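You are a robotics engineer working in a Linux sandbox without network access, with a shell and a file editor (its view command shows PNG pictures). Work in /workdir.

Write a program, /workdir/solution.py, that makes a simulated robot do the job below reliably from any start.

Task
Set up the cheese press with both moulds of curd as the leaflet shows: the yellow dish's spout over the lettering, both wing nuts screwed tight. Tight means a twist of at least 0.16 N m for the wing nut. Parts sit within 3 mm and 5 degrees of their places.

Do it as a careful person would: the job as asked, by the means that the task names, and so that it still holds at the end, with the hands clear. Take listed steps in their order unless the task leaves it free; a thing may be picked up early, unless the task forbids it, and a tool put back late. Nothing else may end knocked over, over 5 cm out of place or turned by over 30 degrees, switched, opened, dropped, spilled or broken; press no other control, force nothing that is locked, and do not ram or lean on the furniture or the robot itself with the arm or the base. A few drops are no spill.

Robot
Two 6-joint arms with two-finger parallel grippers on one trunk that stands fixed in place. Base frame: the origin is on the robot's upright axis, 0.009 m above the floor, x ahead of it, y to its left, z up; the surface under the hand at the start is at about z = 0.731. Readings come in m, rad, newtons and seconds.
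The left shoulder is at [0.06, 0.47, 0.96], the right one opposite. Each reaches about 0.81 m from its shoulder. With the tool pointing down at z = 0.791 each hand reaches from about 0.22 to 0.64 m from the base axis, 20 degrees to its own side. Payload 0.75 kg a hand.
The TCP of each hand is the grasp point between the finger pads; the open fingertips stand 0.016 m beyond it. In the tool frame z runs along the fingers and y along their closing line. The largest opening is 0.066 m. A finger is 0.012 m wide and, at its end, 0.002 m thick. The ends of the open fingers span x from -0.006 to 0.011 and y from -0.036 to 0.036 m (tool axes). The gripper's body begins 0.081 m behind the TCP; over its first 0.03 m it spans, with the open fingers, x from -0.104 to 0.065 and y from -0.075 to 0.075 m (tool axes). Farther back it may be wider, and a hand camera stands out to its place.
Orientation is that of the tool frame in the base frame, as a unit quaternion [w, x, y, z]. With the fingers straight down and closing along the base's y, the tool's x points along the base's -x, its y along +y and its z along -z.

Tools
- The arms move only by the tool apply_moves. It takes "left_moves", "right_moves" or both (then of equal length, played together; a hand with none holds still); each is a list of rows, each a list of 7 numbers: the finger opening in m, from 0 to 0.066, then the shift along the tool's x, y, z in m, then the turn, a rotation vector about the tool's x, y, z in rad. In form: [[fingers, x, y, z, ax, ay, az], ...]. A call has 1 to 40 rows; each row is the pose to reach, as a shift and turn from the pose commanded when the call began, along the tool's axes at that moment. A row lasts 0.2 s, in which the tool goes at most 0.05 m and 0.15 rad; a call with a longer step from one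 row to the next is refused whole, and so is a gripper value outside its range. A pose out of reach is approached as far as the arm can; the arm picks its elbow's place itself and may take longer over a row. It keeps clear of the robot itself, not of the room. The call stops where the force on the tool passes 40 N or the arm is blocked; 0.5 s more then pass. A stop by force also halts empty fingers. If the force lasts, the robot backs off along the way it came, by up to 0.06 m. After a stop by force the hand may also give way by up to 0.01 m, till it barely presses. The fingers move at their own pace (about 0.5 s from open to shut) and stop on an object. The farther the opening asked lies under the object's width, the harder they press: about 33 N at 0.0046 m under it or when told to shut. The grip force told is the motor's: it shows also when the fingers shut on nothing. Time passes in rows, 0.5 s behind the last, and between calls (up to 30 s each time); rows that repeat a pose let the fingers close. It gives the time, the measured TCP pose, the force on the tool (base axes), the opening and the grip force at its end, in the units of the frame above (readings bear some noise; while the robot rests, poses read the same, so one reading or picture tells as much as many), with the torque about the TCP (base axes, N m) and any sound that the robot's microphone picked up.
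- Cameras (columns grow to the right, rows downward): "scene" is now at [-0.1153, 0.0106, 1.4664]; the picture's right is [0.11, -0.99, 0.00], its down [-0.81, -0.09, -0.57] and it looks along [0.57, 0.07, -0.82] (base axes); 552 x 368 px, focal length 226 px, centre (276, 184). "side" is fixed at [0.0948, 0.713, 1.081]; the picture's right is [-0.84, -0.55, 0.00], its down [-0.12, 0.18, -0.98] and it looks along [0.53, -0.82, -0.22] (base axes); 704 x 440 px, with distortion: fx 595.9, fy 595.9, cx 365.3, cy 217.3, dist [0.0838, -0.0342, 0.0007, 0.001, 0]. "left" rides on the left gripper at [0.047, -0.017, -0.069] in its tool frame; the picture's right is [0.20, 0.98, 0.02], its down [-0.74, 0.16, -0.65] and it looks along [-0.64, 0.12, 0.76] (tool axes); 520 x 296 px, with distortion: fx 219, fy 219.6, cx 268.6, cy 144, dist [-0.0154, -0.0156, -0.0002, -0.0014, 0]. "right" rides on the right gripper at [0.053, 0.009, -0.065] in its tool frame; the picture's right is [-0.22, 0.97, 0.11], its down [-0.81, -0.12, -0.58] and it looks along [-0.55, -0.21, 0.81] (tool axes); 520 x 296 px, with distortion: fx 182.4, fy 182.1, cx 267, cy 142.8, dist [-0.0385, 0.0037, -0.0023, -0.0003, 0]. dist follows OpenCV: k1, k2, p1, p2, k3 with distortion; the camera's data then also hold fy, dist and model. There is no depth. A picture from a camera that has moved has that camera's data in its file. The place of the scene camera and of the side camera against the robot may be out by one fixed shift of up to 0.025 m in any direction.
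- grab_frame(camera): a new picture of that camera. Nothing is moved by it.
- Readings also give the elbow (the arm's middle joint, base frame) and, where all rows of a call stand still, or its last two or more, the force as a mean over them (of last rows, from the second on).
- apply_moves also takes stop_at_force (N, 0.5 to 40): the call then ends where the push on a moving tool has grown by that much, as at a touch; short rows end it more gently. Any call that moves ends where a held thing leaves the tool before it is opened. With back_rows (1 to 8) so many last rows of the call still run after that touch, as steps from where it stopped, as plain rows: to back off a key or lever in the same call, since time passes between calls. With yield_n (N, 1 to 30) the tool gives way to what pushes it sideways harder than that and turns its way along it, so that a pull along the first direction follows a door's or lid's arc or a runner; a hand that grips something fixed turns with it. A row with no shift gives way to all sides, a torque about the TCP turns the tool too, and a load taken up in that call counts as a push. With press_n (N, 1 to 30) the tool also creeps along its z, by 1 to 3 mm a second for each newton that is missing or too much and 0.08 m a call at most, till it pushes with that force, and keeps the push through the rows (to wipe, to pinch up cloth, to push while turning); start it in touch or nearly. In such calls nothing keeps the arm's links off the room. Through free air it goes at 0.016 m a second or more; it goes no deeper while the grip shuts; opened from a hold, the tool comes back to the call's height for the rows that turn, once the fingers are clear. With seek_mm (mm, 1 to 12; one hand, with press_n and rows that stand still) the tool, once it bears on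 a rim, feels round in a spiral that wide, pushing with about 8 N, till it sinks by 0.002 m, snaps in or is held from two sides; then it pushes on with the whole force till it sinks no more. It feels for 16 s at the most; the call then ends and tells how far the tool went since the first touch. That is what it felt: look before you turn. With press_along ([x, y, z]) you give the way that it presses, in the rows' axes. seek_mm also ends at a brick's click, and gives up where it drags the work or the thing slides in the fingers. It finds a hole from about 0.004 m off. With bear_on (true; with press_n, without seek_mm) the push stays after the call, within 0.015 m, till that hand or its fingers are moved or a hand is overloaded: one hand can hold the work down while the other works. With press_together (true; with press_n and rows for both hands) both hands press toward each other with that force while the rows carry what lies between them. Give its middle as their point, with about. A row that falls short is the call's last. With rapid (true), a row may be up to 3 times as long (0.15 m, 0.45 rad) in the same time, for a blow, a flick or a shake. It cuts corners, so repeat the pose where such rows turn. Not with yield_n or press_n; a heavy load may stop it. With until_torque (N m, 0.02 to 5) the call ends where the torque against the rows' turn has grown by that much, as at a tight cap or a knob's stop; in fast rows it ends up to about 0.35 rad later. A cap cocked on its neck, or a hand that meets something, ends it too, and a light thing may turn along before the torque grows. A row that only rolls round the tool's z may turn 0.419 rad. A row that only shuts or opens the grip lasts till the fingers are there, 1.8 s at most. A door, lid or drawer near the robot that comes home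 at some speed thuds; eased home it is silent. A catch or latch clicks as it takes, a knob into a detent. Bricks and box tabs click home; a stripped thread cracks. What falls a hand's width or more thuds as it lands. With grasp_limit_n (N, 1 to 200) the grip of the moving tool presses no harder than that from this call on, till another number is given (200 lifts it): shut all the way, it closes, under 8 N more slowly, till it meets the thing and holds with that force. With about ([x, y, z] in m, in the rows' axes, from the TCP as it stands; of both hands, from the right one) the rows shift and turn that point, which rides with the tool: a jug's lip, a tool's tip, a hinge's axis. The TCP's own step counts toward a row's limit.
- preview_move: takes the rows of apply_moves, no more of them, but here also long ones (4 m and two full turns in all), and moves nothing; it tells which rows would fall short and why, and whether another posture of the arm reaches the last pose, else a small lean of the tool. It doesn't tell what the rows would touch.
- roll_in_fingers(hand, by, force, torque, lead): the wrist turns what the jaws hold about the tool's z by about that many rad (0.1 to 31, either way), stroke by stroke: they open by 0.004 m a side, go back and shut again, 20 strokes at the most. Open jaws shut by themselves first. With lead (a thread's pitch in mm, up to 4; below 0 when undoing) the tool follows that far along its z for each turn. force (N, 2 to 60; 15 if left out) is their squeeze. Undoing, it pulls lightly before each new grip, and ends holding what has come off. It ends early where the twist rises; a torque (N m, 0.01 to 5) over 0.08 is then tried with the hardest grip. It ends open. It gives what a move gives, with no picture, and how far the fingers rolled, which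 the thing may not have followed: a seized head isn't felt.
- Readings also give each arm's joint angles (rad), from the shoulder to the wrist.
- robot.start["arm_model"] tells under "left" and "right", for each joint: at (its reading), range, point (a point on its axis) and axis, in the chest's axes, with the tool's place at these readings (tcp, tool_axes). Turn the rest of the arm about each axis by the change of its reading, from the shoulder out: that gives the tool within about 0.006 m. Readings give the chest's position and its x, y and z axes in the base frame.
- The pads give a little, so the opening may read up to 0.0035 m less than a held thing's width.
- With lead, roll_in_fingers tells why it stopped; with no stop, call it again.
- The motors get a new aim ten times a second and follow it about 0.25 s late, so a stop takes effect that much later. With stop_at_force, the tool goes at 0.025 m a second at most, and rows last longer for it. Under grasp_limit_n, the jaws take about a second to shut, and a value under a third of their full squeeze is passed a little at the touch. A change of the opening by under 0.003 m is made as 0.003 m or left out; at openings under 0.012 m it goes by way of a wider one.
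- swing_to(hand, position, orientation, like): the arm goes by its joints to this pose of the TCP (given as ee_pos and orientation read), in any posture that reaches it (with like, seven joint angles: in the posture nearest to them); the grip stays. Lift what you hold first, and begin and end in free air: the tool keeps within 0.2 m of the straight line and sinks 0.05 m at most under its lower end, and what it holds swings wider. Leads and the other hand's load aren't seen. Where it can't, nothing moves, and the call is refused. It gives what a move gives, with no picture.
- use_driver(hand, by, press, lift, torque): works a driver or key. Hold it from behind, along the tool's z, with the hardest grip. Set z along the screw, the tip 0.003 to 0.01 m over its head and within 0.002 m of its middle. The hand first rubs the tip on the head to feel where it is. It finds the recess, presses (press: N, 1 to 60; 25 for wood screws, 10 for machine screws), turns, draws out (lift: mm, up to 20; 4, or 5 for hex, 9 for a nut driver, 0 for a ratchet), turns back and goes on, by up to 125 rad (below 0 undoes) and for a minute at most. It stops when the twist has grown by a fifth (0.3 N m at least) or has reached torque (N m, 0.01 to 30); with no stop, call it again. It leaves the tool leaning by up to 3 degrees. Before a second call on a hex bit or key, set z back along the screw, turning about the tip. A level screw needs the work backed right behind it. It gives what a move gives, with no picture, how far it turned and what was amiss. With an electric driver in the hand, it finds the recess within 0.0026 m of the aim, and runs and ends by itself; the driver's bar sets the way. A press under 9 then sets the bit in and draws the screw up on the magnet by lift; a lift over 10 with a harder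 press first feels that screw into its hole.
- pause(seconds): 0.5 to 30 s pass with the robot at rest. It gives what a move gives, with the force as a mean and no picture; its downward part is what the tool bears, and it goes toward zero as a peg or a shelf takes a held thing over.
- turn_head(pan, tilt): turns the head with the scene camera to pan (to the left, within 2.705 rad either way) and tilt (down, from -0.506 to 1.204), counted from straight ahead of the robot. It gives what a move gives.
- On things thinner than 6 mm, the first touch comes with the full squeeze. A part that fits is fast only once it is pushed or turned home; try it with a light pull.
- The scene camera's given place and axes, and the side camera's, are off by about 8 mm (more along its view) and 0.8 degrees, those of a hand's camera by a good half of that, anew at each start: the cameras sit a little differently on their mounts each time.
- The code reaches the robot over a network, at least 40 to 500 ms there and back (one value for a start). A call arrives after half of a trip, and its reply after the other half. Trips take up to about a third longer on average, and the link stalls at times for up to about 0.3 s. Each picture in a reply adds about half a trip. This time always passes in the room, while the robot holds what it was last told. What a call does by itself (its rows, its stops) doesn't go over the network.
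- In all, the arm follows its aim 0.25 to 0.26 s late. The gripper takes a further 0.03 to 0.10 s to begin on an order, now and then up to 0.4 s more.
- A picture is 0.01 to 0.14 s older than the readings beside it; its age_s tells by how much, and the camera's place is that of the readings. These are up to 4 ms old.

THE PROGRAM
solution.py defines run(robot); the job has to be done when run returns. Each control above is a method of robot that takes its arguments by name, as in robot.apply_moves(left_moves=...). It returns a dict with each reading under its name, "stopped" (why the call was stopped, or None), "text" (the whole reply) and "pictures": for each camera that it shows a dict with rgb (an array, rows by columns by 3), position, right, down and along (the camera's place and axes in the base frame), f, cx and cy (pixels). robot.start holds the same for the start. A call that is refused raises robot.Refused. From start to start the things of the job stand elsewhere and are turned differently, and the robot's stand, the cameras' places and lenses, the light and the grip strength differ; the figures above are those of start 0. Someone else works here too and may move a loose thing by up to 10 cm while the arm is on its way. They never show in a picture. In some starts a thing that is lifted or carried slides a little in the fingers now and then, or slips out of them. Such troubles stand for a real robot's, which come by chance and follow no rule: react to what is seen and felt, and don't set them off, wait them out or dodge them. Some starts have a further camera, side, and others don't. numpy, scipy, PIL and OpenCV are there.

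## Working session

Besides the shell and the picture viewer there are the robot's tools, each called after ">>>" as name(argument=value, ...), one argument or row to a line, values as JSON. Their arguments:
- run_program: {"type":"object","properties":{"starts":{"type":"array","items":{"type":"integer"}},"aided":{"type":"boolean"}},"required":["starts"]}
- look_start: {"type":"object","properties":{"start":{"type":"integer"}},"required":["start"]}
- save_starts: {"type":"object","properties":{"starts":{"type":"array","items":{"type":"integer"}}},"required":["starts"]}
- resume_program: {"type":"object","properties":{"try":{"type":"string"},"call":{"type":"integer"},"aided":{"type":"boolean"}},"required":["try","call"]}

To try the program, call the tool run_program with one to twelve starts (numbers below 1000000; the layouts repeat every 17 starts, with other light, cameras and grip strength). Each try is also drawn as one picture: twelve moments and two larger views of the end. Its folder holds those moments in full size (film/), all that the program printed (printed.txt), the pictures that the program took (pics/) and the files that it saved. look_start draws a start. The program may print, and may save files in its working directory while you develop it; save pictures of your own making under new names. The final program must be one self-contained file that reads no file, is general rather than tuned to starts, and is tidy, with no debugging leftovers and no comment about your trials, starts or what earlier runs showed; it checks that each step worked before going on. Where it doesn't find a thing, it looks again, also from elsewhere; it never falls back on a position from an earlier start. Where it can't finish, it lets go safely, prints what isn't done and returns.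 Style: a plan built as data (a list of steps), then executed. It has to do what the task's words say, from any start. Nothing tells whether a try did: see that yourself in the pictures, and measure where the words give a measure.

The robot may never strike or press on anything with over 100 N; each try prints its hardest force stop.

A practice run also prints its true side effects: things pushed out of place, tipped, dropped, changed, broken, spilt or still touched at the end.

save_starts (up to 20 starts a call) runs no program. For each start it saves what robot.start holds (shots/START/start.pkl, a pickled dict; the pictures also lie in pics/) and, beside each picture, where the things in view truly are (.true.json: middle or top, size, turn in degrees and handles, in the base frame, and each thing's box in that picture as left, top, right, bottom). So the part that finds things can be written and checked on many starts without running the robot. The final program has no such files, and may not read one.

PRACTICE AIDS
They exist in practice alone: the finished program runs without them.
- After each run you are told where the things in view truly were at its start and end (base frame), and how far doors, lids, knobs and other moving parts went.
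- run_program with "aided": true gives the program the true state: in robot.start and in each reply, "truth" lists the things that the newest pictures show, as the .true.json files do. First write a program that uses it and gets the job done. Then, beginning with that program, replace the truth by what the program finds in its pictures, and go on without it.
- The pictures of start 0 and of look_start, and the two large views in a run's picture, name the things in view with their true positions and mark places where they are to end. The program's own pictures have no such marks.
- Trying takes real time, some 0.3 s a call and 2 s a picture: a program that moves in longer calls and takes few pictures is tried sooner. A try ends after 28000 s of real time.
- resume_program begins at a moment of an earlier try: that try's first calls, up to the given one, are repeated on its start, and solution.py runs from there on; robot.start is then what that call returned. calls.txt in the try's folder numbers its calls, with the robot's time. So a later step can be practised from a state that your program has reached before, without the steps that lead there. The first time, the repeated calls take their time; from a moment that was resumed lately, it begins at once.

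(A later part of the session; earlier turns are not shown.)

```bash
cd /workdir; cat src/00_geometry.py src/10_shapes.py
```

```text
"""Set up the cheese press: dish, two moulds, two followers, beam, two wing nuts.

The robot photographs the table, fits edge models of the parts to the pictures and
calibrates both arms against them. Then it builds the plan as a list of steps and
executes it, looking before each grasp and checking the outcome of each step.
Poses are 4 x 4 matrices in the base frame; lengths are in metres unless marked MM.
"""
from collections import Counter
from contextlib import suppress
from copy import copy
from dataclasses import dataclass
from functools import cached_property
from itertools import product

import cv2
import numpy as np
from scipy.ndimage import uniform_filter1d
from scipy.spatial.distance import cdist
from scipy.spatial.transform import Rotation

MM = 1e-3
DEG = np.pi / 180
UP = np.array([0.0, 0.0, 1.0])


class Setback(Exception):
    """Something did not work out; the step may be tried again."""


class Stopped(Setback):
    """The robot ended a move early."""


# ------------------------------------------------------------------ geometry

def rot(vector):
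    return cv2.Rodrigues(np.array(vector, float))[0]


def rotvec(R):
    return Rotation.from_matrix(R).as_rotvec()


def rx(angle):
    return rot([angle, 0, 0])


def ry(angle):
    return rot([0, angle, 0])


def rz(angle):
    return rot([0, 0, angle])


def norm(vectors):
    return np.linalg.norm(vectors, axis=-1)


def unit(vector):
    return np.asarray(vector, float) / max(norm(vector), 1e-12)


def wrap(angle, period=2 * np.pi):
    return (angle + period / 2) % period - period / 2


def pose(R=None, at=(0, 0, 0)):
    T = np.eye(4)
    if R is not None:
        T[:3, :3] = R
    T[:3, 3] = at
    return T


def inv(T):
    return pose(T[:3, :3].T, -T[:3, :3].T @ T[:3, 3])


def apply(T, points):
    return np.asarray(points) @ T[:3, :3].T + T[:3, 3]


def shifted(T, shift):
    return pose(T[:3, :3], T[:3, 3] + shift)


def turned(T, R, pivot):
    return pose(R, pivot - R @ pivot) @ T


def twist(start, end):
    """Shift and rotation vector, in base axes, that take one pose to another."""
    return np.r_[end[:3, 3] - start[:3, 3], rotvec(end[:3, :3] @ start[:3, :3].T)]


def twisted(T, change):
    return pose(rot(change[3:]) @ T[:3, :3], T[:3, 3] + change[:3])


def line(start, end, shift, turn):
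    """Even steps from one pose to another, none longer than this shift and turn."""
    change = twist(start, end)
    count = int(max(norm(change[:3]) / shift, norm(change[3:]) / turn)) + 1
    return [twisted(start, change * (index + 1) / count) for index in range(count)]


def heading(T):
    return np.arctan2(T[1, 0], T[0, 0])


def tilt(T):
    return np.arccos(np.clip(T[2, 2], -1, 1))


def righted(T):
    """The rotation of a pose after the least turn that stands its z upright."""
    return rot(unit(np.cross(T[:3, 2], UP)) * tilt(T)) @ T[:3, :3]


# ---------------------------------------------------------------- kinematics

SIDES = {"left": 1.0, "right": -1.0}
UPPER_ARM = np.array([0.06, 0.0, 0.3])
FOREARM, HAND = 0.3, 0.1998
JOINT_LOW = np.array([-2.0, -1.0, 0.33, -2.4, 0.18, -3.0])
JOINT_HIGH = np.array([2.0, 1.25, 2.8, 2.4, 2.17, 3.0])
FINGERS_DOWN = ry(np.pi)
OPEN = 0.066


def leeway(q):
    """How far joint readings stay from the limits of their use; negative if beyond."""
    return np.nan_to_num(np.minimum(q - JOINT_LOW, JOINT_HIGH - q).min(-1), nan=-1)


class Linkage:
    """One arm's kinematics, as its motors read it and as it truly stands.

    The errors are six joint offsets, the shift (3) and tilt (2) of the shoulder,
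    and the shift (3) and turn (3) of the fingers against the wrist.
    """

    SPREAD = np.r_[0.02, 0.008, 0.012, 0.05, 0.03, 0.05, [0.002] * 3, [0.004] * 2,
                   [0.001] * 3, [0.006] * 3]
    size = len(SPREAD)

    def __init__(self, side):
        self.shoulder = np.array([0.06, 0.47 * SIDES[side], 0.96])
        self.signs = np.array([-SIDES[side], 1, 1, -SIDES[side], 1, -SIDES[side]])
        self.errors = np.zeros(self.size)

    def nudge(self, change):
        self.errors = self.errors + change

    def chain(self, q):
        """Joint axes, a point on each of them, and the tool's pose."""
        waist = rz(q[0])
        elbow = self.shoulder + waist @ ry(q[1]) @ UPPER_ARM
        forearm = waist @ ry(q[1] + q[2]) @ rz(q[3])
        wrist = elbow + FOREARM * forearm[:, 2]
        tool = forearm @ ry(q[4]) @ rz(q[5])
        axes = np.array([UP, waist[:, 1], waist[:, 1], forearm[:, 2], forearm[:, 1], tool[:, 2]])
        points = np.array([self.shoulder, self.shoulder, elbow, wrist, wrist, wrist])
        return axes, points, pose(tool, wrist + HAND * tool[:, 2])

    def read_pose(self, q):
        return self.chain(q)[2]

    def seat(self):
        leaning = turned(np.eye(4), rot([*self.errors[9:11], 0]), self.shoulder)
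        return shifted(leaning, self.errors[6:9])

    def flange(self):
        return pose(rot(self.errors[14:]), self.errors[11:14])

    def true_pose(self, q, reading=None):
        """The tool's pose; the pose reading, if given, refines the coarser joint readings."""
        T = self.seat() @ self.read_pose(q + self.errors[:6])
        if reading is not None:
            T = T @ inv(self.read_pose(q)) @ reading
        return T @ self.flange()

    def sensitivity(self, q, point):
        """How a frame that rides on the tool at this point moves with each error."""
        axes, points, tool = self.chain(q + self.errors[:6])

        def turns(axes, pivots):
            return np.c_[np.cross(axes, point - pivots), axes]

        def slides(axes):
            return np.c_[axes, 0 * axes]

        return np.vstack([turns(axes, points), slides(np.eye(3)),
                          turns(np.eye(3)[:2], self.shoulder), slides(tool[:3, :3].T),
                          turns(tool[:3, :3].T, tool[:3, 3])]).T

    def solve(self, T):
        """Joint readings that truly put the tool at each pose; NaN where none reach it."""
        T = inv(self.seat()) @ T @ inv(self.flange())
        x, y, z = (T[..., :3, 3] - HAND * T[..., :3, 2] - self.shoulder).T
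        reach, upper = np.sqrt(x * x + y * y + z * z), norm(UPPER_ARM)
        cosine = (reach ** 2 - upper ** 2 - FOREARM ** 2) / (2 * upper * FOREARM)
        elbow = np.arccos(np.where(np.abs(cosine) < 1, cosine, np.nan))
        pitch = np.arccos(z / reach) - np.arcsin(FOREARM * np.sin(elbow) / reach)
        waist, bend = np.arctan2(y, x), np.arctan2(UPPER_ARM[0], UPPER_ARM[2])
        ahead, left, up = (T[..., row, :3].T for row in range(3))
        ahead, left = (np.cos(waist) * ahead + np.sin(waist) * left,
                       np.cos(waist) * left - np.sin(waist) * ahead)
        ahead, up = (np.cos(pitch + elbow) * ahead - np.sin(pitch + elbow) * up,
                     np.cos(pitch + elbow) * up + np.sin(pitch + elbow) * ahead)
        q = [waist, pitch - bend, elbow + bend, np.arctan2(left[2], ahead[2]),
             np.arccos(np.clip(up[2], -1, 1)), np.arctan2(up[1], -up[0])]
        return np.array(q).T - self.errors[:6]

    def bearing(self, point):
        return np.arctan2(point[1] - self.shoulder[1], point[0] - self.shoulder[0])

    def reaching(self, point, lean=0.0, roll=0.0, aside=0.0):
        """Tool pose at a point, leaning outward and aside, and rolled about itself."""
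        return pose(rz(self.bearing(point)) @ ry(-lean) @ rx(aside) @ rz(roll) @ FINGERS_DOWN,
                    point)


# -------------------------------------------------------------------- shapes

class Shape:
    """A part at full size: solids that hide and collide, and edges that show in pictures.

    The builder methods take millimetres.
    """

    def __init__(self, spacing):
        self.spacing = spacing
        self.points, self.tangents = np.zeros((0, 3)), np.zeros((0, 3))
        self.flanks = np.zeros((0, 6))
        self.solids = []

    def add_edge(self, points, tangents):
        self.points = np.vstack([self.points, points * MM])
        self.tangents = np.vstack([self.tangents, tangents * MM])

    def steps(self, length, least=1):
        count = max(least, round(length / self.spacing))
        return (np.arange(count) + 0.5) / count

    def lines(self, *corners):
        corners = np.array(corners, float)
        for start, end in zip(corners, corners[1:]):
            t = self.steps(norm(end - start))[:, None]
            self.add_edge(start + t * (end - start), np.ones_like(t) * (end - start) / len(t))
        return self

    def frame(self, x, y, z):
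        return self.lines((-x, -y, z), (x, -y, z), (x, y, z), (-x, y, z), (-x, -y, z))

    def circle(self, x, z, radius):
        a = 2 * np.pi * self.steps(2 * np.pi * radius, 12)
        self.add_edge(np.c_[x + radius * np.cos(a), radius * np.sin(a), z + 0 * a],
                      np.c_[-np.sin(a), np.cos(a), 0 * a] * 2 * np.pi * radius / len(a))
        return self

    def flank(self, x, low, high, radius, top_radius=None):
        """The two outlines of an upright cylinder, which depend on where it is seen from."""
        t = self.steps(high - low, 3)
        radii = radius + t * ((top_radius or radius) - radius)
        rows = np.c_[x + 0 * t, 0 * t, low + t * (high - low), radii, (high - low) / len(t) + 0 * t]
        for side in (-1, 1):
            self.flanks = np.vstack([self.flanks, np.c_[rows * MM, side + 0 * t]])
        return self

    def block(self, low, high, hollow=False, round_=False):
        low, high = np.array(low) * MM, np.array(high) * MM
        self.solids.append(((low + high) / 2, (high - low) / 2, hollow, round_))
        return self

    def rod(self, x, low, high, radius, hollow=False):
        return self.block((x - radius, -radius, low), (x + radius, radius, high), hollow, True)

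    def brick(self, x, y, low, high):
        for corner in ((-x, -y), (x, -y), (x, y), (-x, y)):
            self.lines((*corner, low), (*corner, high))
        return self.block((-x, -y, low), (x, y, high)).frame(x, y, low).frame(x, y, high)

    @cached_property
    def radius(self):
        return norm(self.points).max()

    @cached_property
    def foot(self):
        return self.points[self.points[:, 2] < 3 * MM] * (1, 1, 0)

    def edges(self, eye):
        centre, radius, step, side = self.flanks[:, :3], *self.flanks[:, 3:].T
        toward = eye[:2] - centre[:, :2]
        outside = norm(toward) > radius
        a = (np.arctan2(toward[:, 1], toward[:, 0])
             + side * np.arccos(radius / np.maximum(norm(toward), radius)))
        points = centre + radius[:, None] * np.c_[np.cos(a), np.sin(a), 0 * a]
        return (np.vstack([self.points, points]),
                np.vstack([self.tangents, np.outer(step * outside, UP)]))

    def thickness(self, eye, points):
        """Length of solid on each line of sight."""
        rays = points - eye + 1e-12
        flat = (rays[:, :2] ** 2).sum(1)
        total = np.zeros(len(points))
        for centre, half, hollow, round_ in self.solids:
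            origin = eye - centre
            ends = (-half - origin) / rays, (half - origin) / rays
            enter, leave = np.minimum(*ends).max(1), np.maximum(*ends).min(1)
            if round_:
                middle = -rays[:, :2] @ origin[:2] / flat
                chord = middle ** 2 - (origin[:2] @ origin[:2] - half[0] ** 2) / flat
                chord = np.sqrt(np.maximum(chord, 0))
                enter, leave = np.maximum(enter, middle - chord), np.minimum(leave, middle + chord)
            inside = np.maximum(np.minimum(leave, 1) - np.maximum(enter, 0), 0)
            total += -inside if hollow else inside
        return total * norm(rays)

    def distance(self, points):
        """Signed distance of points from the solid."""
        total = np.full(len(points), np.inf)
        for centre, half, hollow, round_ in self.solids:
            gaps = np.abs(points - centre) - half
            if round_:
                gaps = np.c_[norm(points[:, :2] - centre[:2]) - half[0], gaps[:, 2]]
            if hollow:
                gaps[:, -1] = centre[2] - half[2] - points[:, 2]
            distance = norm(np.maximum(gaps, 0)) + np.minimum(gaps.max(1), 0)
            total = np.maximum(total, -distance) if hollow else np.minimum(total, distance)
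        return total


BOARD = (450, 149.6, 12)
DECK, RAIL_TOP, STUD_X, STUD_TOP = 35, 38.5, 108.1, 174
DISH_FLOOR, RING_TOP, RING_X = 6, 9, 42.5
CURD_TOP, MOULD_TOP, FOLLOWER_TOP, BEAM_TOP, HUB_TOP = 49.6, 69.9, 50, 19.5, 10.8


def base_shape():
    shape = Shape(5).brick(129.6, 64.4, 3.1, 33.8)
    for x in (-STUD_X, STUD_X):
        shape.rod(x, 33.8, STUD_TOP, 3.8).flank(x, 42, STUD_TOP - 3, 3.8)
        shape.circle(x, STUD_TOP, 3.1).circle(x, 39.3, 7.2)
    return shape


def dish_shape():
    shape = Shape(5).brick(84.7, 42.4, 0, 22.8).frame(81.3, 38.9, 22.8)
    shape.block((-81.3, -38.9, DISH_FLOOR), (81.3, 38.9, 22.8), hollow=True)
    for side in (-1, 1):
        for radius, hollow in ((33.2, False), (30.2, True)):
            shape.rod(side * RING_X, DISH_FLOOR, RING_TOP, radius, hollow)
            shape.circle(side * RING_X, DISH_FLOOR, radius)
        shape.lines((side * 11, -72, 16.4), (side * 11, -43, 16.4))
    return shape.block((-11, -72, 4), (11, -42.4, 16.4)).lines((-11, -72, 6.8), (11, -72, 6.8))


def mould_shape():
    shape = Shape(5).rod(0, 0, 69, 28.9).rod(0, CURD_TOP, 69, 27.4, hollow=True)
    shape.circle(0, 0, 28.6).flank(0, 0, 67, 28.95).circle(0, CURD_TOP, 26.6)
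    return shape.circle(0, MOULD_TOP, 29.9).circle(0, 69.2, 27.4)


def follower_shape():
    shape = Shape(4).rod(0, 0, 12.8, 25.7).rod(0, 12.8, FOLLOWER_TOP, 12.6)
    shape.circle(0, 1.9, 25.7).circle(0, 12.8, 25.7).flank(0, 2, 12.8, 25.7).circle(0, 18.1, 12.8)
    return shape.circle(0, FOLLOWER_TOP, 12.1).flank(0, 18, FOLLOWER_TOP, 12.7)


def beam_shape():
    shape = Shape(4).brick(128, 15.8, 0, BEAM_TOP)
    for x in (-STUD_X, STUD_X):
        shape.rod(x, 0, BEAM_TOP, 4.85, hollow=True).circle(x, BEAM_TOP, 4.85)
    return shape


def nut_shape():
    shape = Shape(2.5).rod(0, 0, 4, 9.4).rod(0, 4, HUB_TOP, 8.8).rod(0, 0, HUB_TOP, 3.8, True)
    shape.circle(0, 0, 9.8).circle(0, HUB_TOP, 8.8).circle(0, HUB_TOP, 3.8)
    wing = ((10.6, 1), (24.7, 11.4), (25.8, 18), (23.7, 23.4), (16, 23.4), (8, 11.6))
    for side in (-1, 1):
        for x, z in ((12, 9), (16.5, 13), (21, 18)):
            shape.block((side * x - 4, -1.6, z - 5), (side * x + 4, 1.6, z + 5))
        for y in (-1.6, 1.6):
            shape.lines(*[(side * x, y, z) for x, z in wing])
    return shape.flank(0, 0, HUB_TOP, 9.8, 8.8)


SHAPES = {
    "board": Shape(10).block(-np.array(BOARD), (*BOARD[:2], 0)).frame(*BOARD[:2], 0),
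    "base": base_shape(), "dish": dish_shape(), "mould": mould_shape(),
    "follower": follower_shape(), "beam": beam_shape(), "nut": nut_shape(),
    "leaflet": Shape(10).block((-210, -152, -170), (210, 152, 0)).frame(210, 152, 0),
    "finger": Shape(3).lines((8.2, 2.4, 16), (15.5, 18, -20))
                      .lines((8.2, 0, 16), (-1.4, 0, 16), (-21.4, 5.4, -40)),
}

# Cross-sections of one finger in tool axes: z, least x, greatest x, inner y, outer y.
FINGER = MM * np.array([
    (16, -1.5, 8.2, 0, 2.4), (-20, -14.3, 16, 3.5, 18), (-30, -18, 18.5, 4.5, 22.5),
    (-42, -22, 25, 5.6, 27), (-50, -25, 28, 6.4, 28), (-58, -26, 27, 7, 28),
    (-66, -20, 19, 8, 30), (-82, -20, 19, 8, 36)])


class Gauge:
    """The size of this press against the shapes, common to all of its parts."""

    size = 1

    def __init__(self, scale):
        self.scale = scale

    def nudge(self, change):
        self.scale += change[0]


class Body:
    """Something whose pose is estimated."""

    size = 6

    def __init__(self, T):
        self.T = T

    @property
    def at(self):
        return self.T[:3, 3]

    def nudge(self, change):
        self.T = twisted(self.T, change)


class Part(Body):
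    def __init__(self, kind, T, gauge):
        super().__init__(T)
        self.kind, self.shape, self.gauge = kind, SHAPES[kind], gauge

    @property
    def toppled(self):
        return tilt(self.T) > 45 * DEG

    def posed(self, T):
        return Part(self.kind, T, self.gauge)

    def local(self, points):
        return apply(inv(self.T), points) / self.gauge.scale

    def world(self, points):
        return apply(self.T, np.asarray(points) * self.gauge.scale)

    def distance(self, points):
        return self.shape.distance(self.local(points)) * self.gauge.scale

    def spot(self, x, y, z):
        """The point at these millimetres of the shape."""
        return self.world(np.array([x, y, z]) * MM)
```

```bash
cd /workdir; cat src/20_vision.py
```

```text
# -------------------------------------------------------------------- vision

SHADE = 0.88    # share of a pure change of brightness that is put down to shadow
COARSE = (10, 7, 5, 3.5, 2.5, 1.5, 1)
MEDIUM = (4, 2.8, 2, 1.4, 1, 0.7)
FINE = (2, 1.4, 1, 0.7, 0.6)
CUBE = np.array(list(product((-1, 1), repeat=3)))
DRUM = np.array([rz(angle * DEG) @ (1, 0, z) for angle in range(0, 360, 30) for z in (-1, 1)])


def camera_pose(picture):
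    axes = np.array([picture["right"], picture["down"], picture["along"]]).T
    return pose(Rotation.from_matrix(axes).as_matrix(), picture["position"])


def edge_field(image):
    """Per pixel the doubled direction of the colour edge; its length nears 1 on a clear edge."""
    image = cv2.GaussianBlur(image, (0, 0), 0.7)
    mean = cv2.blur(image, (5, 5)) + 6
    level = norm(mean)
    dx, dy = (cv2.Scharr(image, -1, *order) / 32 for order in ((1, 0), (0, 1)))
    lx, ly = (dx * mean).sum(2) / level, (dy * mean).sum(2) / level
    xx, yy = (dx * dx).sum(2) - SHADE * lx * lx, (dy * dy).sum(2) - SHADE * ly * ly
    xy = (dx * dy).sum(2) - SHADE * lx * ly
    return np.dstack([xx - yy, 2 * xy]) / (xx + yy + (1.0 + 0.007 * level) ** 2)[..., None]


def doubled(tangents):
    """What edge_field gives for edges with these unit tangents."""
    x, y = tangents[..., 0], tangents[..., 1]
    return np.stack([y * y - x * x, -2 * x * y], -1)


class View(Body):
    """An undistorted picture with its camera's pose."""

    def __init__(self, picture):
        super().__init__(camera_pose(picture))
        self.f = picture["f"]
        self.centre = np.array([picture["cx"], picture["cy"]]) - 0.5
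        self.image = np.asarray(picture["rgb"], np.float32)
        self.clear = np.zeros(self.image.shape[:2], np.uint8)
        self.clear[2:-2, 2:-2] = 1
        if picture.get("dist") is not None:
            ideal = np.array([[self.f, 0, self.centre[0]], [0, self.f, self.centre[1]], [0, 0, 1]])
            real = ideal.copy()
            real[1, 1] = picture.get("fy", self.f)
            maps = cv2.initUndistortRectifyMap(real, np.array(picture["dist"], float), None, ideal,
                                               self.clear.shape[::-1], cv2.CV_32FC1)
            self.image = cv2.remap(self.image, *maps, cv2.INTER_CUBIC,
                                   borderMode=cv2.BORDER_REPLICATE).clip(0, 255)
            self.clear &= cv2.remap(self.clear, *maps, cv2.INTER_NEAREST)
            self.clear[np.gradient(maps[0], axis=1) < 0.45] = 0

    @cached_property
    def field(self):
        return edge_field(self.image)

    def project(self, points):
        local = apply(inv(self.T), points)
        return self.centre + self.f * local[..., :2] / np.maximum(local[..., 2:], 1e-4), local

    def sees(self, pixels):
        limit = np.array(self.clear.shape[::-1]) - 1
        index = np.clip(pixels + 0.5, 0, limit).astype(int)
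        return self.clear[index[..., 1], index[..., 0]] > 0

    def sample(self, pixels, layer=None):
        return cv2.remap(self.image if layer is None else layer,
                         pixels.clip(-1e4, 1e4).astype(np.float32), None, cv2.INTER_LINEAR,
                         borderMode=cv2.BORDER_REPLICATE)

    def hide_hull(self, points):
        pixels, local = self.project(points)
        if local[:, 2].min() > 0.003:
            hull = cv2.convexHull(pixels.round().astype(np.int32))
            cv2.fillConvexPoly(self.clear, hull, 0)
            cv2.polylines(self.clear, [hull], True, 0, 5)

    def hide_balls(self, balls):
        for pixel, local, radius in zip(*self.project(balls[:, :3]), balls[:, 3]):
            if local[2] > 0.05 and np.abs(pixel).max() < 900:
                size = self.f * radius / local[2] + 2
                cv2.circle(self.clear, tuple(pixel.round().astype(int).tolist()), int(size), 0, -1)

    def moved(self, T):
        view = copy(self)
        view.T, view.clear = T, self.clear.copy()
        return view

    def without(self, parts):
        """A copy in which these parts are hidden; of the board, only its edges."""
        view = self.moved(self.T)
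        for part in parts:
            if part.kind == "board":
                rim = part.world(part.shape.points - 4 * MM * UP)
                view.hide_balls(np.insert(rim, 3, 6 * MM, axis=1))
                continue
            for centre, half, _, round_ in part.shape.solids:
                view.hide_hull(part.world(centre + half * (DRUM if round_ else CUBE)))
        return view

    def outline(self, part, blockers=()):
        """The part's edge samples in sight: shape points, pixels, tangents and weights."""
        points, tangents = part.shape.edges(part.local(self.at))
        world = part.world(points)
        pixels, local = self.project(world)
        seen = np.flatnonzero(self.sees(pixels) & (local[:, 2] > 0.02))
        for other in dict.fromkeys([part, *blockers]):
            if len(seen) and other.kind != "board":
                solid = other.shape.thickness(other.local(self.at), other.local(world[seen]))
                seen = seen[solid < 0.8 * MM]
        ahead = self.project(part.world(points[seen] + 0.01 * tangents[seen]))[0] - pixels[seen]
        length = norm(ahead) + 1e-12
        return points[seen], pixels[seen], ahead / length[:, None], np.minimum(25 * length, 1.5)

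    def slopes(self, local, normals):
        """How points, given in the camera's axes, move along normals as they shift in the room."""
        slope = np.c_[normals, -(normals * local[:, :2]).sum(1) / local[:, 2]]
        return slope * self.f / local[:, 2:] @ self.T[:3, :3].T

    def information(self, part, blockers, pivot):
        """How tightly the edges in sight fix the part's shift and its turn about a pivot."""
        points, _, tangents, weights = self.outline(part, blockers)
        world = part.world(points)
        slope = self.slopes(self.project(world)[1], tangents[:, ::-1] * [-1, 1])
        slope = np.c_[slope, np.cross(world - pivot, slope)]
        return slope.T * weights @ slope

    def edges_near(self, pixels, tangents, reach):
        """Normals, and offsets and strengths of the clearest edges along each of them."""
        normals = tangents[:, ::-1] * [-1, 1]
        steps = np.arange(-reach - 2.0, reach + 2.5)
        across = pixels[:, None] + steps[:, None] * normals[:, None]
        profile = sum(self.sample(across + k * tangents[:, None]) for k in (-1.3, 0, 1.3)) / 3
        slope = (profile[:, 2:] - profile[:, :-2]) / 2
        mean = uniform_filter1d(profile, 5, axis=1)[:, 1:-1] + 6
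        level = norm(mean)
        change = (slope ** 2).sum(2) - SHADE * ((slope * mean).sum(2) / level) ** 2
        change = np.sqrt(np.maximum(change, 0))
        before, here, after = change[:, :-2], change[:, 1:-1], change[:, 2:]
        peak = (here >= before) & (here > after)
        bow = np.minimum(before - 2 * here + after, -1e-6)
        offsets = steps[2:-2] + np.where(peak, 0.5 * (before - after) / bow, 0)
        strength = peak * here / (1.2 + 0.008 * level[:, 1:-1])
        strength = np.minimum(strength ** 3 / (1 + strength ** 2), 6)
        best = np.argsort(-strength, axis=1)[:, :4]
        return normals, np.take_along_axis(offsets, best, 1), np.take_along_axis(strength, best, 1)


def likeness(views, parts, blockers=()):
    """How well the pictures show parts at their poses: about 0 if absent, over 0.4 if there."""
    total = weight = 0.0
    for view, part in product(views, parts):
        _, pixels, tangents, weights = view.outline(part, blockers)
        if len(pixels):
            found = view.sample(pixels[None], view.field)[0]
            total += weights @ (found * doubled(tangents)).sum(1)
            weight += weights.sum()
    return total / (weight + 2)


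def spread(shift, turn):
    return np.r_[np.ones(3) * shift, np.ones(3) * turn]


def anchor(body, slack, T=None, axes=None):
    """A tie that keeps a body near a pose, its present one unless given."""
    T = body.T if T is None else T
    scale = np.kron(np.eye(2), np.eye(3) if axes is None else axes.T) / slack[:, None]
    return lambda: (scale @ twist(body.T, T), {body: scale})


def bond(part, support, slack):
    """A tie that keeps a part near the pose that it now has on its support."""
    relative, scale = inv(support.T) @ part.T, np.diag(1 / slack)

    def tie():
        goal, riding = support.T @ relative, np.eye(6)
        riding[:3, 3:] = np.cross(goal[:3, 3] - support.at, np.eye(3))
        return scale @ twist(part.T, goal), {part: scale, support: -scale @ riding}

    return tie


def edge_tie(view, part, blockers, blur):
    """A tie that draws the part's outline to the edges found near it in the picture."""
    points, pixels, tangents, weights = view.outline(part, blockers)
    if len(points) < 3:
        return None
    normals, offsets, strengths = view.edges_near(pixels, tangents, np.ceil(2.5 * blur))

    def tie():
        world = part.world(points)
        now, local = view.project(world)
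        misses = offsets - ((now - pixels) * normals).sum(1)[:, None]
        pulls = strengths * np.exp(-0.5 * (misses / blur) ** 2)
        pull = pulls.sum(1) + 1e-9
        trust = np.sqrt(weights * pull / (pull + 0.5)) / (1.5 * blur)
        slope = trust[:, None] * view.slopes(local, normals)
        return trust * (pulls * misses).sum(1) / pull, {
            part: np.c_[slope, np.cross(world - part.at, slope)],
            view: -np.c_[slope, np.cross(world - view.at, slope)],
            part.gauge: (slope * (world - part.at)).sum(1)[:, None] / part.gauge.scale}

    return tie


def adjust(views, parts, ties, blurs, blockers=()):
    """Fit the parts to the pictures, moving only what the ties name.

    A tie gives a weighted miss and its slopes by each unknown. Returns the
    covariance of each unknown.
    """
    spans, size = {}, 0
    for unknown in dict.fromkeys(unknown for tie in ties for unknown in tie()[1]):
        spans[unknown] = np.arange(size, size + unknown.size)
        size += unknown.size
    for blur in blurs:
        seen = [edge_tie(view, part, blockers, blur) for view in views for part in parts]
        for _ in range(3):
            normal, pull = np.zeros((size, size)), np.zeros(size)
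            for tie in filter(None, [*ties, *seen]):
                miss, slopes = tie()
                free = [unknown for unknown in slopes if unknown in spans]
                if free:
                    index = np.concatenate([spans[unknown] for unknown in free])
                    slope = np.hstack([slopes[unknown] for unknown in free])
                    normal[np.ix_(index, index)] += slope.T @ slope
                    pull[index] += slope.T @ miss
            change = np.linalg.solve(normal, pull)
            for unknown, index in spans.items():
                unknown.nudge(change[index])
    covariance = np.linalg.inv(normal)
    return {unknown: covariance[np.ix_(index, index)] for unknown, index in spans.items()}


class Sweep:
    """Looks for shapes in an area by laying the pictures flat on planes over the floor."""

    LAYER = 6 * MM

    def __init__(self, views, area, floor, cell):
        self.views, self.cell, self.fields = views, cell, {}
        grid = np.dstack(np.meshgrid(*(np.arange(low, high, cell) for low, high in area)))
        self.ground = np.dstack([grid, floor(grid)])

    def field(self, layer):
        """The edges on which the pictures agree at one height."""
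        if layer not in self.fields:
            plane = self.ground + UP * layer * self.LAYER
            total, cover = np.zeros_like(plane[..., :2]), 0.3
            for view in self.views:
                pixels, local = view.project(plane)
                sharpness = view.f * self.cell * (view.at[2] - plane[..., 2]) / (local ** 2).sum(2)
                weight = (view.sees(pixels) * (local[..., 2] > 0.02) * sharpness.clip(0, 1))
                if weight.any():
                    total += weight[..., None] * edge_field(view.sample(pixels))
                    cover = cover + weight[..., None]
            self.fields[layer] = cv2.GaussianBlur((total / cover).astype(np.float32), (0, 0), 0.9)
        return self.fields[layer]

    def scores(self, part):
        """How well the part, as seen from above, matches at each place."""
        eye = part.local(UP)
        points, tangents = part.shape.edges(eye)
        tangents = (tangents @ part.T[:3, :3].T)[:, :2]
        lengths = norm(tangents) * (part.shape.thickness(eye, points) < MM)
        marks = doubled(tangents / (norm(tangents)[:, None] + 1e-9)) * lengths[:, None]
        x, y, layers = (part.world(points) / [self.cell, self.cell, self.LAYER]).round().T.astype(int)
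        border, total = max(np.abs(x).max(), np.abs(y).max()), 0
        for layer in np.unique(layers[lengths > MM / 2]):
            template = np.zeros((2 * border + 1, 2 * border + 1, 2), np.float32)
            np.add.at(template, (y + border, x + border), marks * (layers == layer)[:, None])
            padded = cv2.copyMakeBorder(self.field(layer), *[border] * 4, cv2.BORDER_CONSTANT)
            total = total + cv2.matchTemplate(padded, template, cv2.TM_CCORR)
        return total / lengths.sum()

    def best(self, parts, count):
        """Of parts posed over the origin, copies at the likeliest places, best first."""
        scores = np.array([self.scores(part) for part in parts])
        best, which = scores.max(0), scores.argmax(0)
        ridge = 0
        for angle in np.arange(0, np.pi, 4 * DEG):
            step = (rz(angle)[:2, 0] * 0.03 / self.cell).round().astype(int)
            ridge = np.maximum(ridge, np.minimum(np.roll(best, step, (0, 1)),
                                                 np.roll(best, -step, (0, 1))))
        best -= 0.8 * ridge
        for _ in range(count):
            row, column = np.unravel_index(best.argmax(), best.shape)
            cv2.circle(best, (int(column), int(row)), round(0.02 / self.cell), -1.0, -1)
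            part = parts[which[row, column]]
            yield part.posed(shifted(part.T, self.ground[row, column]))
```

```bash
cd /workdir; cat src/30_scene.py
```

```text
# --------------------------------------------------------------------- scene

def finger_slabs(width):
    """The corners of each piece of both fingers, in tool axes."""
    return [np.array([(x, side * (width / 2 + y), z) for z, *xs, inner, outer in pair
                      for x in xs for y in (inner, outer)])
            for side in (-1, 1) for pair in zip(FINGER, FINGER[1:])]


def finger_balls():
    """Points all over one finger, with a radius that grows away from its tip."""
    balls = []
    for z in np.array([16, 12, 8, 3, -2, -8, -14, -20, -28, -36, -45, -55, -65, -76]) * MM:
        low, high, inner, outer = (np.interp(-z, -FINGER[:, 0], column) for column in FINGER.T[1:])
        balls += [(x, y, z, 0.03 * (16 * MM - z))
                  for x in np.linspace(low, high, int((high - low) / 0.012) + 3)
                  for y in (inner, outer)]
    return np.array(balls)


# Balls that make up the gripper, in tool axes: x, y, z, radius.
FINGER_BALLS = finger_balls()
GRIPPER_BALLS = MM * np.array([
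    *product((-20, 20), (-54, -27, 0, 27, 54), [-102], [24]), (60, 8, -88, 27), (60, -8, -88, 27),
    (-50, 0, -112, 33), (-76, 0, -116, 37), (0, 0, -145, 45), (0, 0, -175, 42)])
PAD = np.array([3.3, 0, 13]) * MM


def hand_balls(width):
    finger = FINGER_BALLS + (0, width / 2, 0, 0)
    return np.r_[finger, finger * (1, -1, 1, 1), GRIPPER_BALLS]


def carried(T, balls):
    return np.c_[apply(T, balls[:, :3]), balls[:, 3]]


def link_balls(linkage, q):
    shoulder, _, elbow, wrist, *_ = linkage.chain(q + linkage.errors[:6])[1]
    return np.insert(np.r_[np.linspace(shoulder, elbow, 6), np.linspace(elbow, wrist, 9)], 3, 0.042, 1)


@dataclass
class Stance:
    """One arm's readings at one moment."""

    linkage: Linkage
    q: np.ndarray
    reading: np.ndarray
    width: float

    @property
    def T(self):
        return self.linkage.true_pose(self.q, self.reading)

    def balls(self):
        """Balls that enclose the arm without its fingers: x, y, z, radius."""
        return np.r_[link_balls(self.linkage, self.q), carried(self.T, GRIPPER_BALLS)]


class HandView(View):
    """A picture from a hand's camera, whose pose follows from the arm's."""

    def __init__(self, picture, stance):
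        super().__init__(picture)
        self.stance = stance
        self.told_mount = inv(stance.reading) @ self.T

    def expected(self):
        return self.stance.T @ self.stance.linkage.mount

    def tie(self):
        scale = np.diag(1 / spread(0.6 * MM, 0.15 * DEG))
        linkage, expected = self.stance.linkage, self.expected()
        return scale @ twist(self.T, expected), {
            self: scale, linkage: -scale @ linkage.sensitivity(self.stance.q, expected[:3, 3])}


def camera_mount(views):
    """Where a hand's camera sits against its fingers, which stand still in its pictures."""
    mean = copy(views[0])
    mean.T, mean.image = mean.told_mount, np.mean([view.image for view in views], 0)
    fingers = [Part("finger", pose(np.diag([1, side, 1]), (0, side * mean.stance.width / 2, 0)),
                    Gauge(1)) for side in (-1, 1)]
    slack = spread(np.array([2.5, 2.5, 4]) * MM, 0.005)
    adjust([mean], fingers, [anchor(mean, slack)], (14, 10, *COARSE, 0.7, 0.7))
    return mean.T


def linkage_tie(linkage):
    scale = np.diag(1 / linkage.SPREAD)
    return lambda: (-scale @ linkage.errors, {linkage: scale})


def gauge_tie(gauge):
    return lambda: (np.array([0.97 - gauge.scale]) / 0.03, {gauge: np.array([[1 / 0.03]])})


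# How each kind may rest: turn about its x, height of its origin, and the headings to try.
RESTS = {
    "dish": [(0, 0, range(0, 360, 6))],
    "beam": [(0, 0, range(0, 180, 2))],
    "mould": [(0, 0, [0]), (20, 2, range(0, 360, 45))],
    "follower": [(0, 0, [0]), (21, 2, range(0, 360, 45))],
    "nut": [(0, 0, range(0, 180, 12))],
}
TOPPLED = {
    "dish": [(-8, 6, range(0, 360, 6)), (8, 6, range(0, 360, 6))],
    "beam": [(90, 16, range(0, 180, 2))],
    "mould": [(90, 29, range(0, 360, 10))],
    "follower": [(109, 28, range(0, 360, 12))],
    "nut": [(95, 10, range(0, 360, 15)), (120, 13, range(0, 360, 15))],
}
PLATFORM = (0.21, 0.845)    # front edge and top of the robot's own platform
KINDS = ["dish", "beam", "mould", "mould", "follower", "follower", "nut", "nut"]
KEYED = {"dish": 2 * np.pi, "beam": np.pi}    # the turn after which these kinds fit again
CONVINCING = {"dish": 0.55, "beam": 0.62, "mould": 0.42, "follower": 0.45, "nut": 0.35}
CLEAR = 0.72    # a likeness that needs no second opinion
FLAT = np.array([0.02, 0.02, 0.2 * MM, 0.002, 0.002, 0.3])
LOOSE = np.array([0.02, 0.02, 0.008, 0.2, 0.2, 0.3])
RESTING = np.array([0.008, 0.008, MM, 0.005, 0.005, 0.1])
SNUG = np.array([0.5 * MM, 0.5 * MM, 0.2 * MM, 0.002, 0.002, 0.006])
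ON_STUD = np.array([0.004, 0.004, 1.5 * MM, 0.01, 0.01, 0.3])
GRIPPED = spread(2.5 * MM, 0.08)


def around(point, reach):
    return np.c_[point[:2] - reach, point[:2] + reach]


def level(height):
    return lambda grid: np.full(grid.shape[:-1], height)


def find_press(overview):
    """The board and the base that a picture from the head most likely shows."""
    found = []
    headings = np.arange(-120, -59, 2) * DEG
    boards = [Part("board", pose(rz(angle)), Gauge(0.965)) for angle in headings]
    for board in Sweep([overview], [(0.15, 1), (-0.9, 0.9)], level(0.75), 6 * MM).best(boards, 6):
        board.gauge = gauge = Gauge(0.965)
        slack = np.array([0.03, 0.03, 0.01, 0.01, 0.01, 0.1])
        adjust([overview], [board], [anchor(board, slack), gauge_tie(gauge)], MEDIUM)
        board.T = pose(righted(board.T), board.at)
        sweep = Sweep([overview], around(board.at, np.array([0.2, 0.4])), level(board.at[2]), 4 * MM)
        for base in sweep.best([Part("base", pose(rz(angle)), gauge) for angle in headings], 2):
            adjust([overview], [base], [anchor(base, FLAT)], MEDIUM)
            base.T = pose(righted(base.T), [*base.at[:2], board.at[2]])
            found.append((likeness([overview], [board], [base]) * likeness([overview], [base]),
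                          board, base))
    return max(found, key=lambda entry: entry[0])[1:]


class Scene:
    """What is known of the things on the table."""

    def __init__(self, board, base):
        self.board, self.base, self.gauge = board, base, board.gauge
        self.parts = [base]
        self.seated = {("base", 0): base}
        self.leaflet = None
        self.last_seen = {}    # for the kinds of which a part has gone missing

    @property
    def table(self):
        return self.board.spot(0, 0, -BOARD[2])[2]

    def area(self):
        return around(self.board.at - (0.02, 0, 0), np.array([0.28, 0.58]))

    def loose(self, kind=None):
        return [part for part in self.parts
                if part not in self.seated.values() and kind in (None, part.kind)]

    def missing(self):
        return list((Counter(KINDS) - Counter(part.kind for part in self.parts)).elements())

    def lose(self, part):
        self.parts.remove(part)
        self.seated = {place: other for place, other in self.seated.items() if other is not part}
        self.last_seen[part.kind] = part.at

    def move_press(self, T):
        change = T @ inv(self.base.T)
        for part in self.seated.values():
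            part.T = change @ part.T

    def fit_press(self, views, blurs, free=(), ties=()):
        """Fit the press as a whole, with any free parts at it; tell how alike it looks."""
        base = self.base
        stack = {part: base.local(part.at)[2] * self.gauge.scale
                 for part in self.seated.values() if part not in (base, *free)}
        standing = pose(righted(base.T), [*base.at[:2], self.board.at[2]])
        ties = [*ties, anchor(base, RESTING, standing), *(anchor(part, GRIPPED) for part in free),
                *(bond(part, base, SNUG) for part in stack)]
        adjust(views, [base, *stack, *free], ties, blurs, self.parts)
        for part, height in stack.items():
            relative = inv(base.T) @ part.T
            part.T = base.T @ pose(righted(relative), [*relative[:2, 3], height])
        return likeness(views, [base, *stack], self.parts)

    def lettering(self, views):
        """How much paler the base's near face is in the middle, where a lettered plate would be."""
        total = weight = 0.0
        for view, side in product(views, (-1, 1)):
            patches = [[self.base.spot(side * x, -64.4, z) for x in xs for z in (11, 15, 20)]
                       for xs in (range(5, 55, 2), range(80, 105))]
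            pixels, _ = view.project(patches)
            if view.sees(pixels).all() and self.base.local(view.at)[1] < -0.09:
                middle, end = view.sample(pixels)[..., 2].mean(1) + 6
                size = norm(pixels[0, 2] - pixels[0, 0]) ** 2
                total, weight = total + size * np.log(middle / end), weight + size
        return total / weight if weight else np.nan

    def align(self, views):
        """Find one arm's errors roughly, trying several guesses at those of its wrist."""
        linkage, found = views[0].stance.linkage, []
        for guess in np.r_[np.zeros((1, 3)), CUBE]:
            board, base = things = [thing.posed(thing.T) for thing in (self.board, self.base)]
            linkage.errors = np.pad(guess, (3, linkage.size - 6)) * linkage.SPREAD
            for view in views:
                view.T = view.expected()
            ties = [anchor(board, np.array([3 * MM, 3 * MM, 3 * MM, 1e-4, 1e-4, 0.005])),
                    bond(base, board, FLAT / 5), linkage_tie(linkage), *(view.tie for view in views)]
            adjust(views, things, ties, (16, 12, *COARSE), [base])
            found.append((sum(likeness([view], things, [base]) for view in views), linkage.errors))
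        _, linkage.errors = max(found, key=lambda entry: entry[0])
        for view in views:
            view.T = view.expected()

    def lay_flat(self, part):
        """Level a part that is seen to stand on the board or the table; tell whether it does."""
        foot = part.world(part.shape.foot)[:, 2]
        for floor in (self.board.at[2], self.table):
            if part is self.base or np.abs(foot - floor).max() < 3.5 * MM:
                part.T = pose(righted(part.T), [*part.at[:2], floor])
                return True
        return False

    def calibrate(self, overview, views, blurs):
        """Fit both arms and the known parts to all pictures at once."""
        things = [self.board, *self.parts]
        ties = [anchor(overview, spread(0.012, 0.015)), gauge_tie(self.gauge),
                anchor(self.board, np.array([0.1, 0.1, 0.03, 1e-4, 1e-4, 0.3])),
                *map(linkage_tie, {view.stance.linkage for view in views}),
                *(view.tie for view in views)]
        ties += [bond(part, self.board, FLAT if self.lay_flat(part) else LOOSE)
                 for part in self.parts]
        adjust([overview, *views], things, ties, blurs, self.parts)

    def floor(self, grid):
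        """Height of the board or table under points, eased over the board's edge."""
        local = self.board.local(np.insert(grid[..., :2], 2, self.board.at[2], axis=-1))
        beyond = (np.abs(local[..., :2]) - np.array(BOARD[:2]) * MM).max(-1)
        return self.board.at[2] - BOARD[2] * MM * np.clip(beyond / 0.04 + 0.5, 0, 1)

    def find_leaflet(self, views):
        sheets = [Part("leaflet", self.board.T @ pose(rx(60 * DEG), (x, 0.24, 0.12)), Gauge(1))
                  for x in np.arange(-0.15, 0.16, 0.05)]
        for sheet in sheets:
            adjust(views, [sheet], [anchor(sheet, FLAT * 3)], COARSE)
        self.leaflet = max(sheets, key=lambda sheet: likeness(views, [sheet]))

    def search(self, kind, views, area, rests=RESTS, floor=None):
        """The likeliest part of a kind that the pictures show besides the known ones, if any."""
        known = self.parts
        sweep = Sweep([view.without([self.board, self.leaflet, *known]) for view in views],
                      area, floor or self.floor, 2.5 * MM)
        poses = [Part(kind, pose(rz(angle * DEG) @ rx(turn * DEG), UP * height * MM), self.gauge)
                 for turn, height, headings in rests[kind] for angle in headings]

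        def fitted(part):
            near = [view for view in views if len(view.outline(part)[0]) > 8]
            adjust(near, [part], [anchor(part, LOOSE)], FINE if kind == "nut" else MEDIUM, known)
            return likeness(near, [part], known) * self.may_rest(part), part

        def best(parts):
            return max(map(fitted, parts), key=lambda entry: entry[0])

        guesses = sorted(sweep.best(poses, 10), key=lambda part: not self.may_rest(part))[:6]
        if kind == "dish":
            guesses += [dish.posed(dish.T @ pose(rz(np.pi))) for dish in guesses[:2]]
        _, part = best(guesses)
        jolts = np.r_[np.zeros((1, 3)), np.eye(3), -np.eye(3)] * 0.1 * min(part.shape.radius, 0.07)
        score, part = best(part.posed(shifted(part.T, jolt)) for jolt in jolts)
        self.lay_flat(part)
        return part if score > CONVINCING[kind] else None

    def gaps(self, balls, skip=None, reach=0.03):
        """How far each ball stays from the things on the table, up to reach."""
        gaps = np.full(len(balls), reach)
        for thing in [self.leaflet, *self.parts]:
            near = norm(balls[:, :3] - thing.at) - balls[:, 3] < thing.shape.radius + reach
            if thing is not skip and near.any():
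                gaps[near] = np.minimum(gaps[near], thing.distance(balls[near, :3]) - balls[near, 3])
        return gaps

    def heights(self, balls):
        """How far each ball stays from the table, the board and the robot's platform."""
        points = balls[:, :3]
        table = points[:, 2] - self.table
        platform = np.maximum(points[:, 0] - PLATFORM[0], points[:, 2] - PLATFORM[1])
        return np.min([table, self.board.distance(points), platform], 0) - balls[:, 3]

    def may_rest(self, part):
        """Whether a part at this pose would touch something without being inside it."""
        def gap(points):
            balls = np.insert(points, 3, 0, axis=1)
            return min(self.gaps(balls).min(), self.heights(balls).min())

        points = part.world(part.shape.points)
        twins = [other for other in self.parts if other.kind == part.kind]
        return (gap(points) < 0.01 and gap(points + 0.3 * (points.mean(0) - points)) > -3 * MM
                and all(norm(part.at - twin.at) > 0.02 for twin in twins))
```

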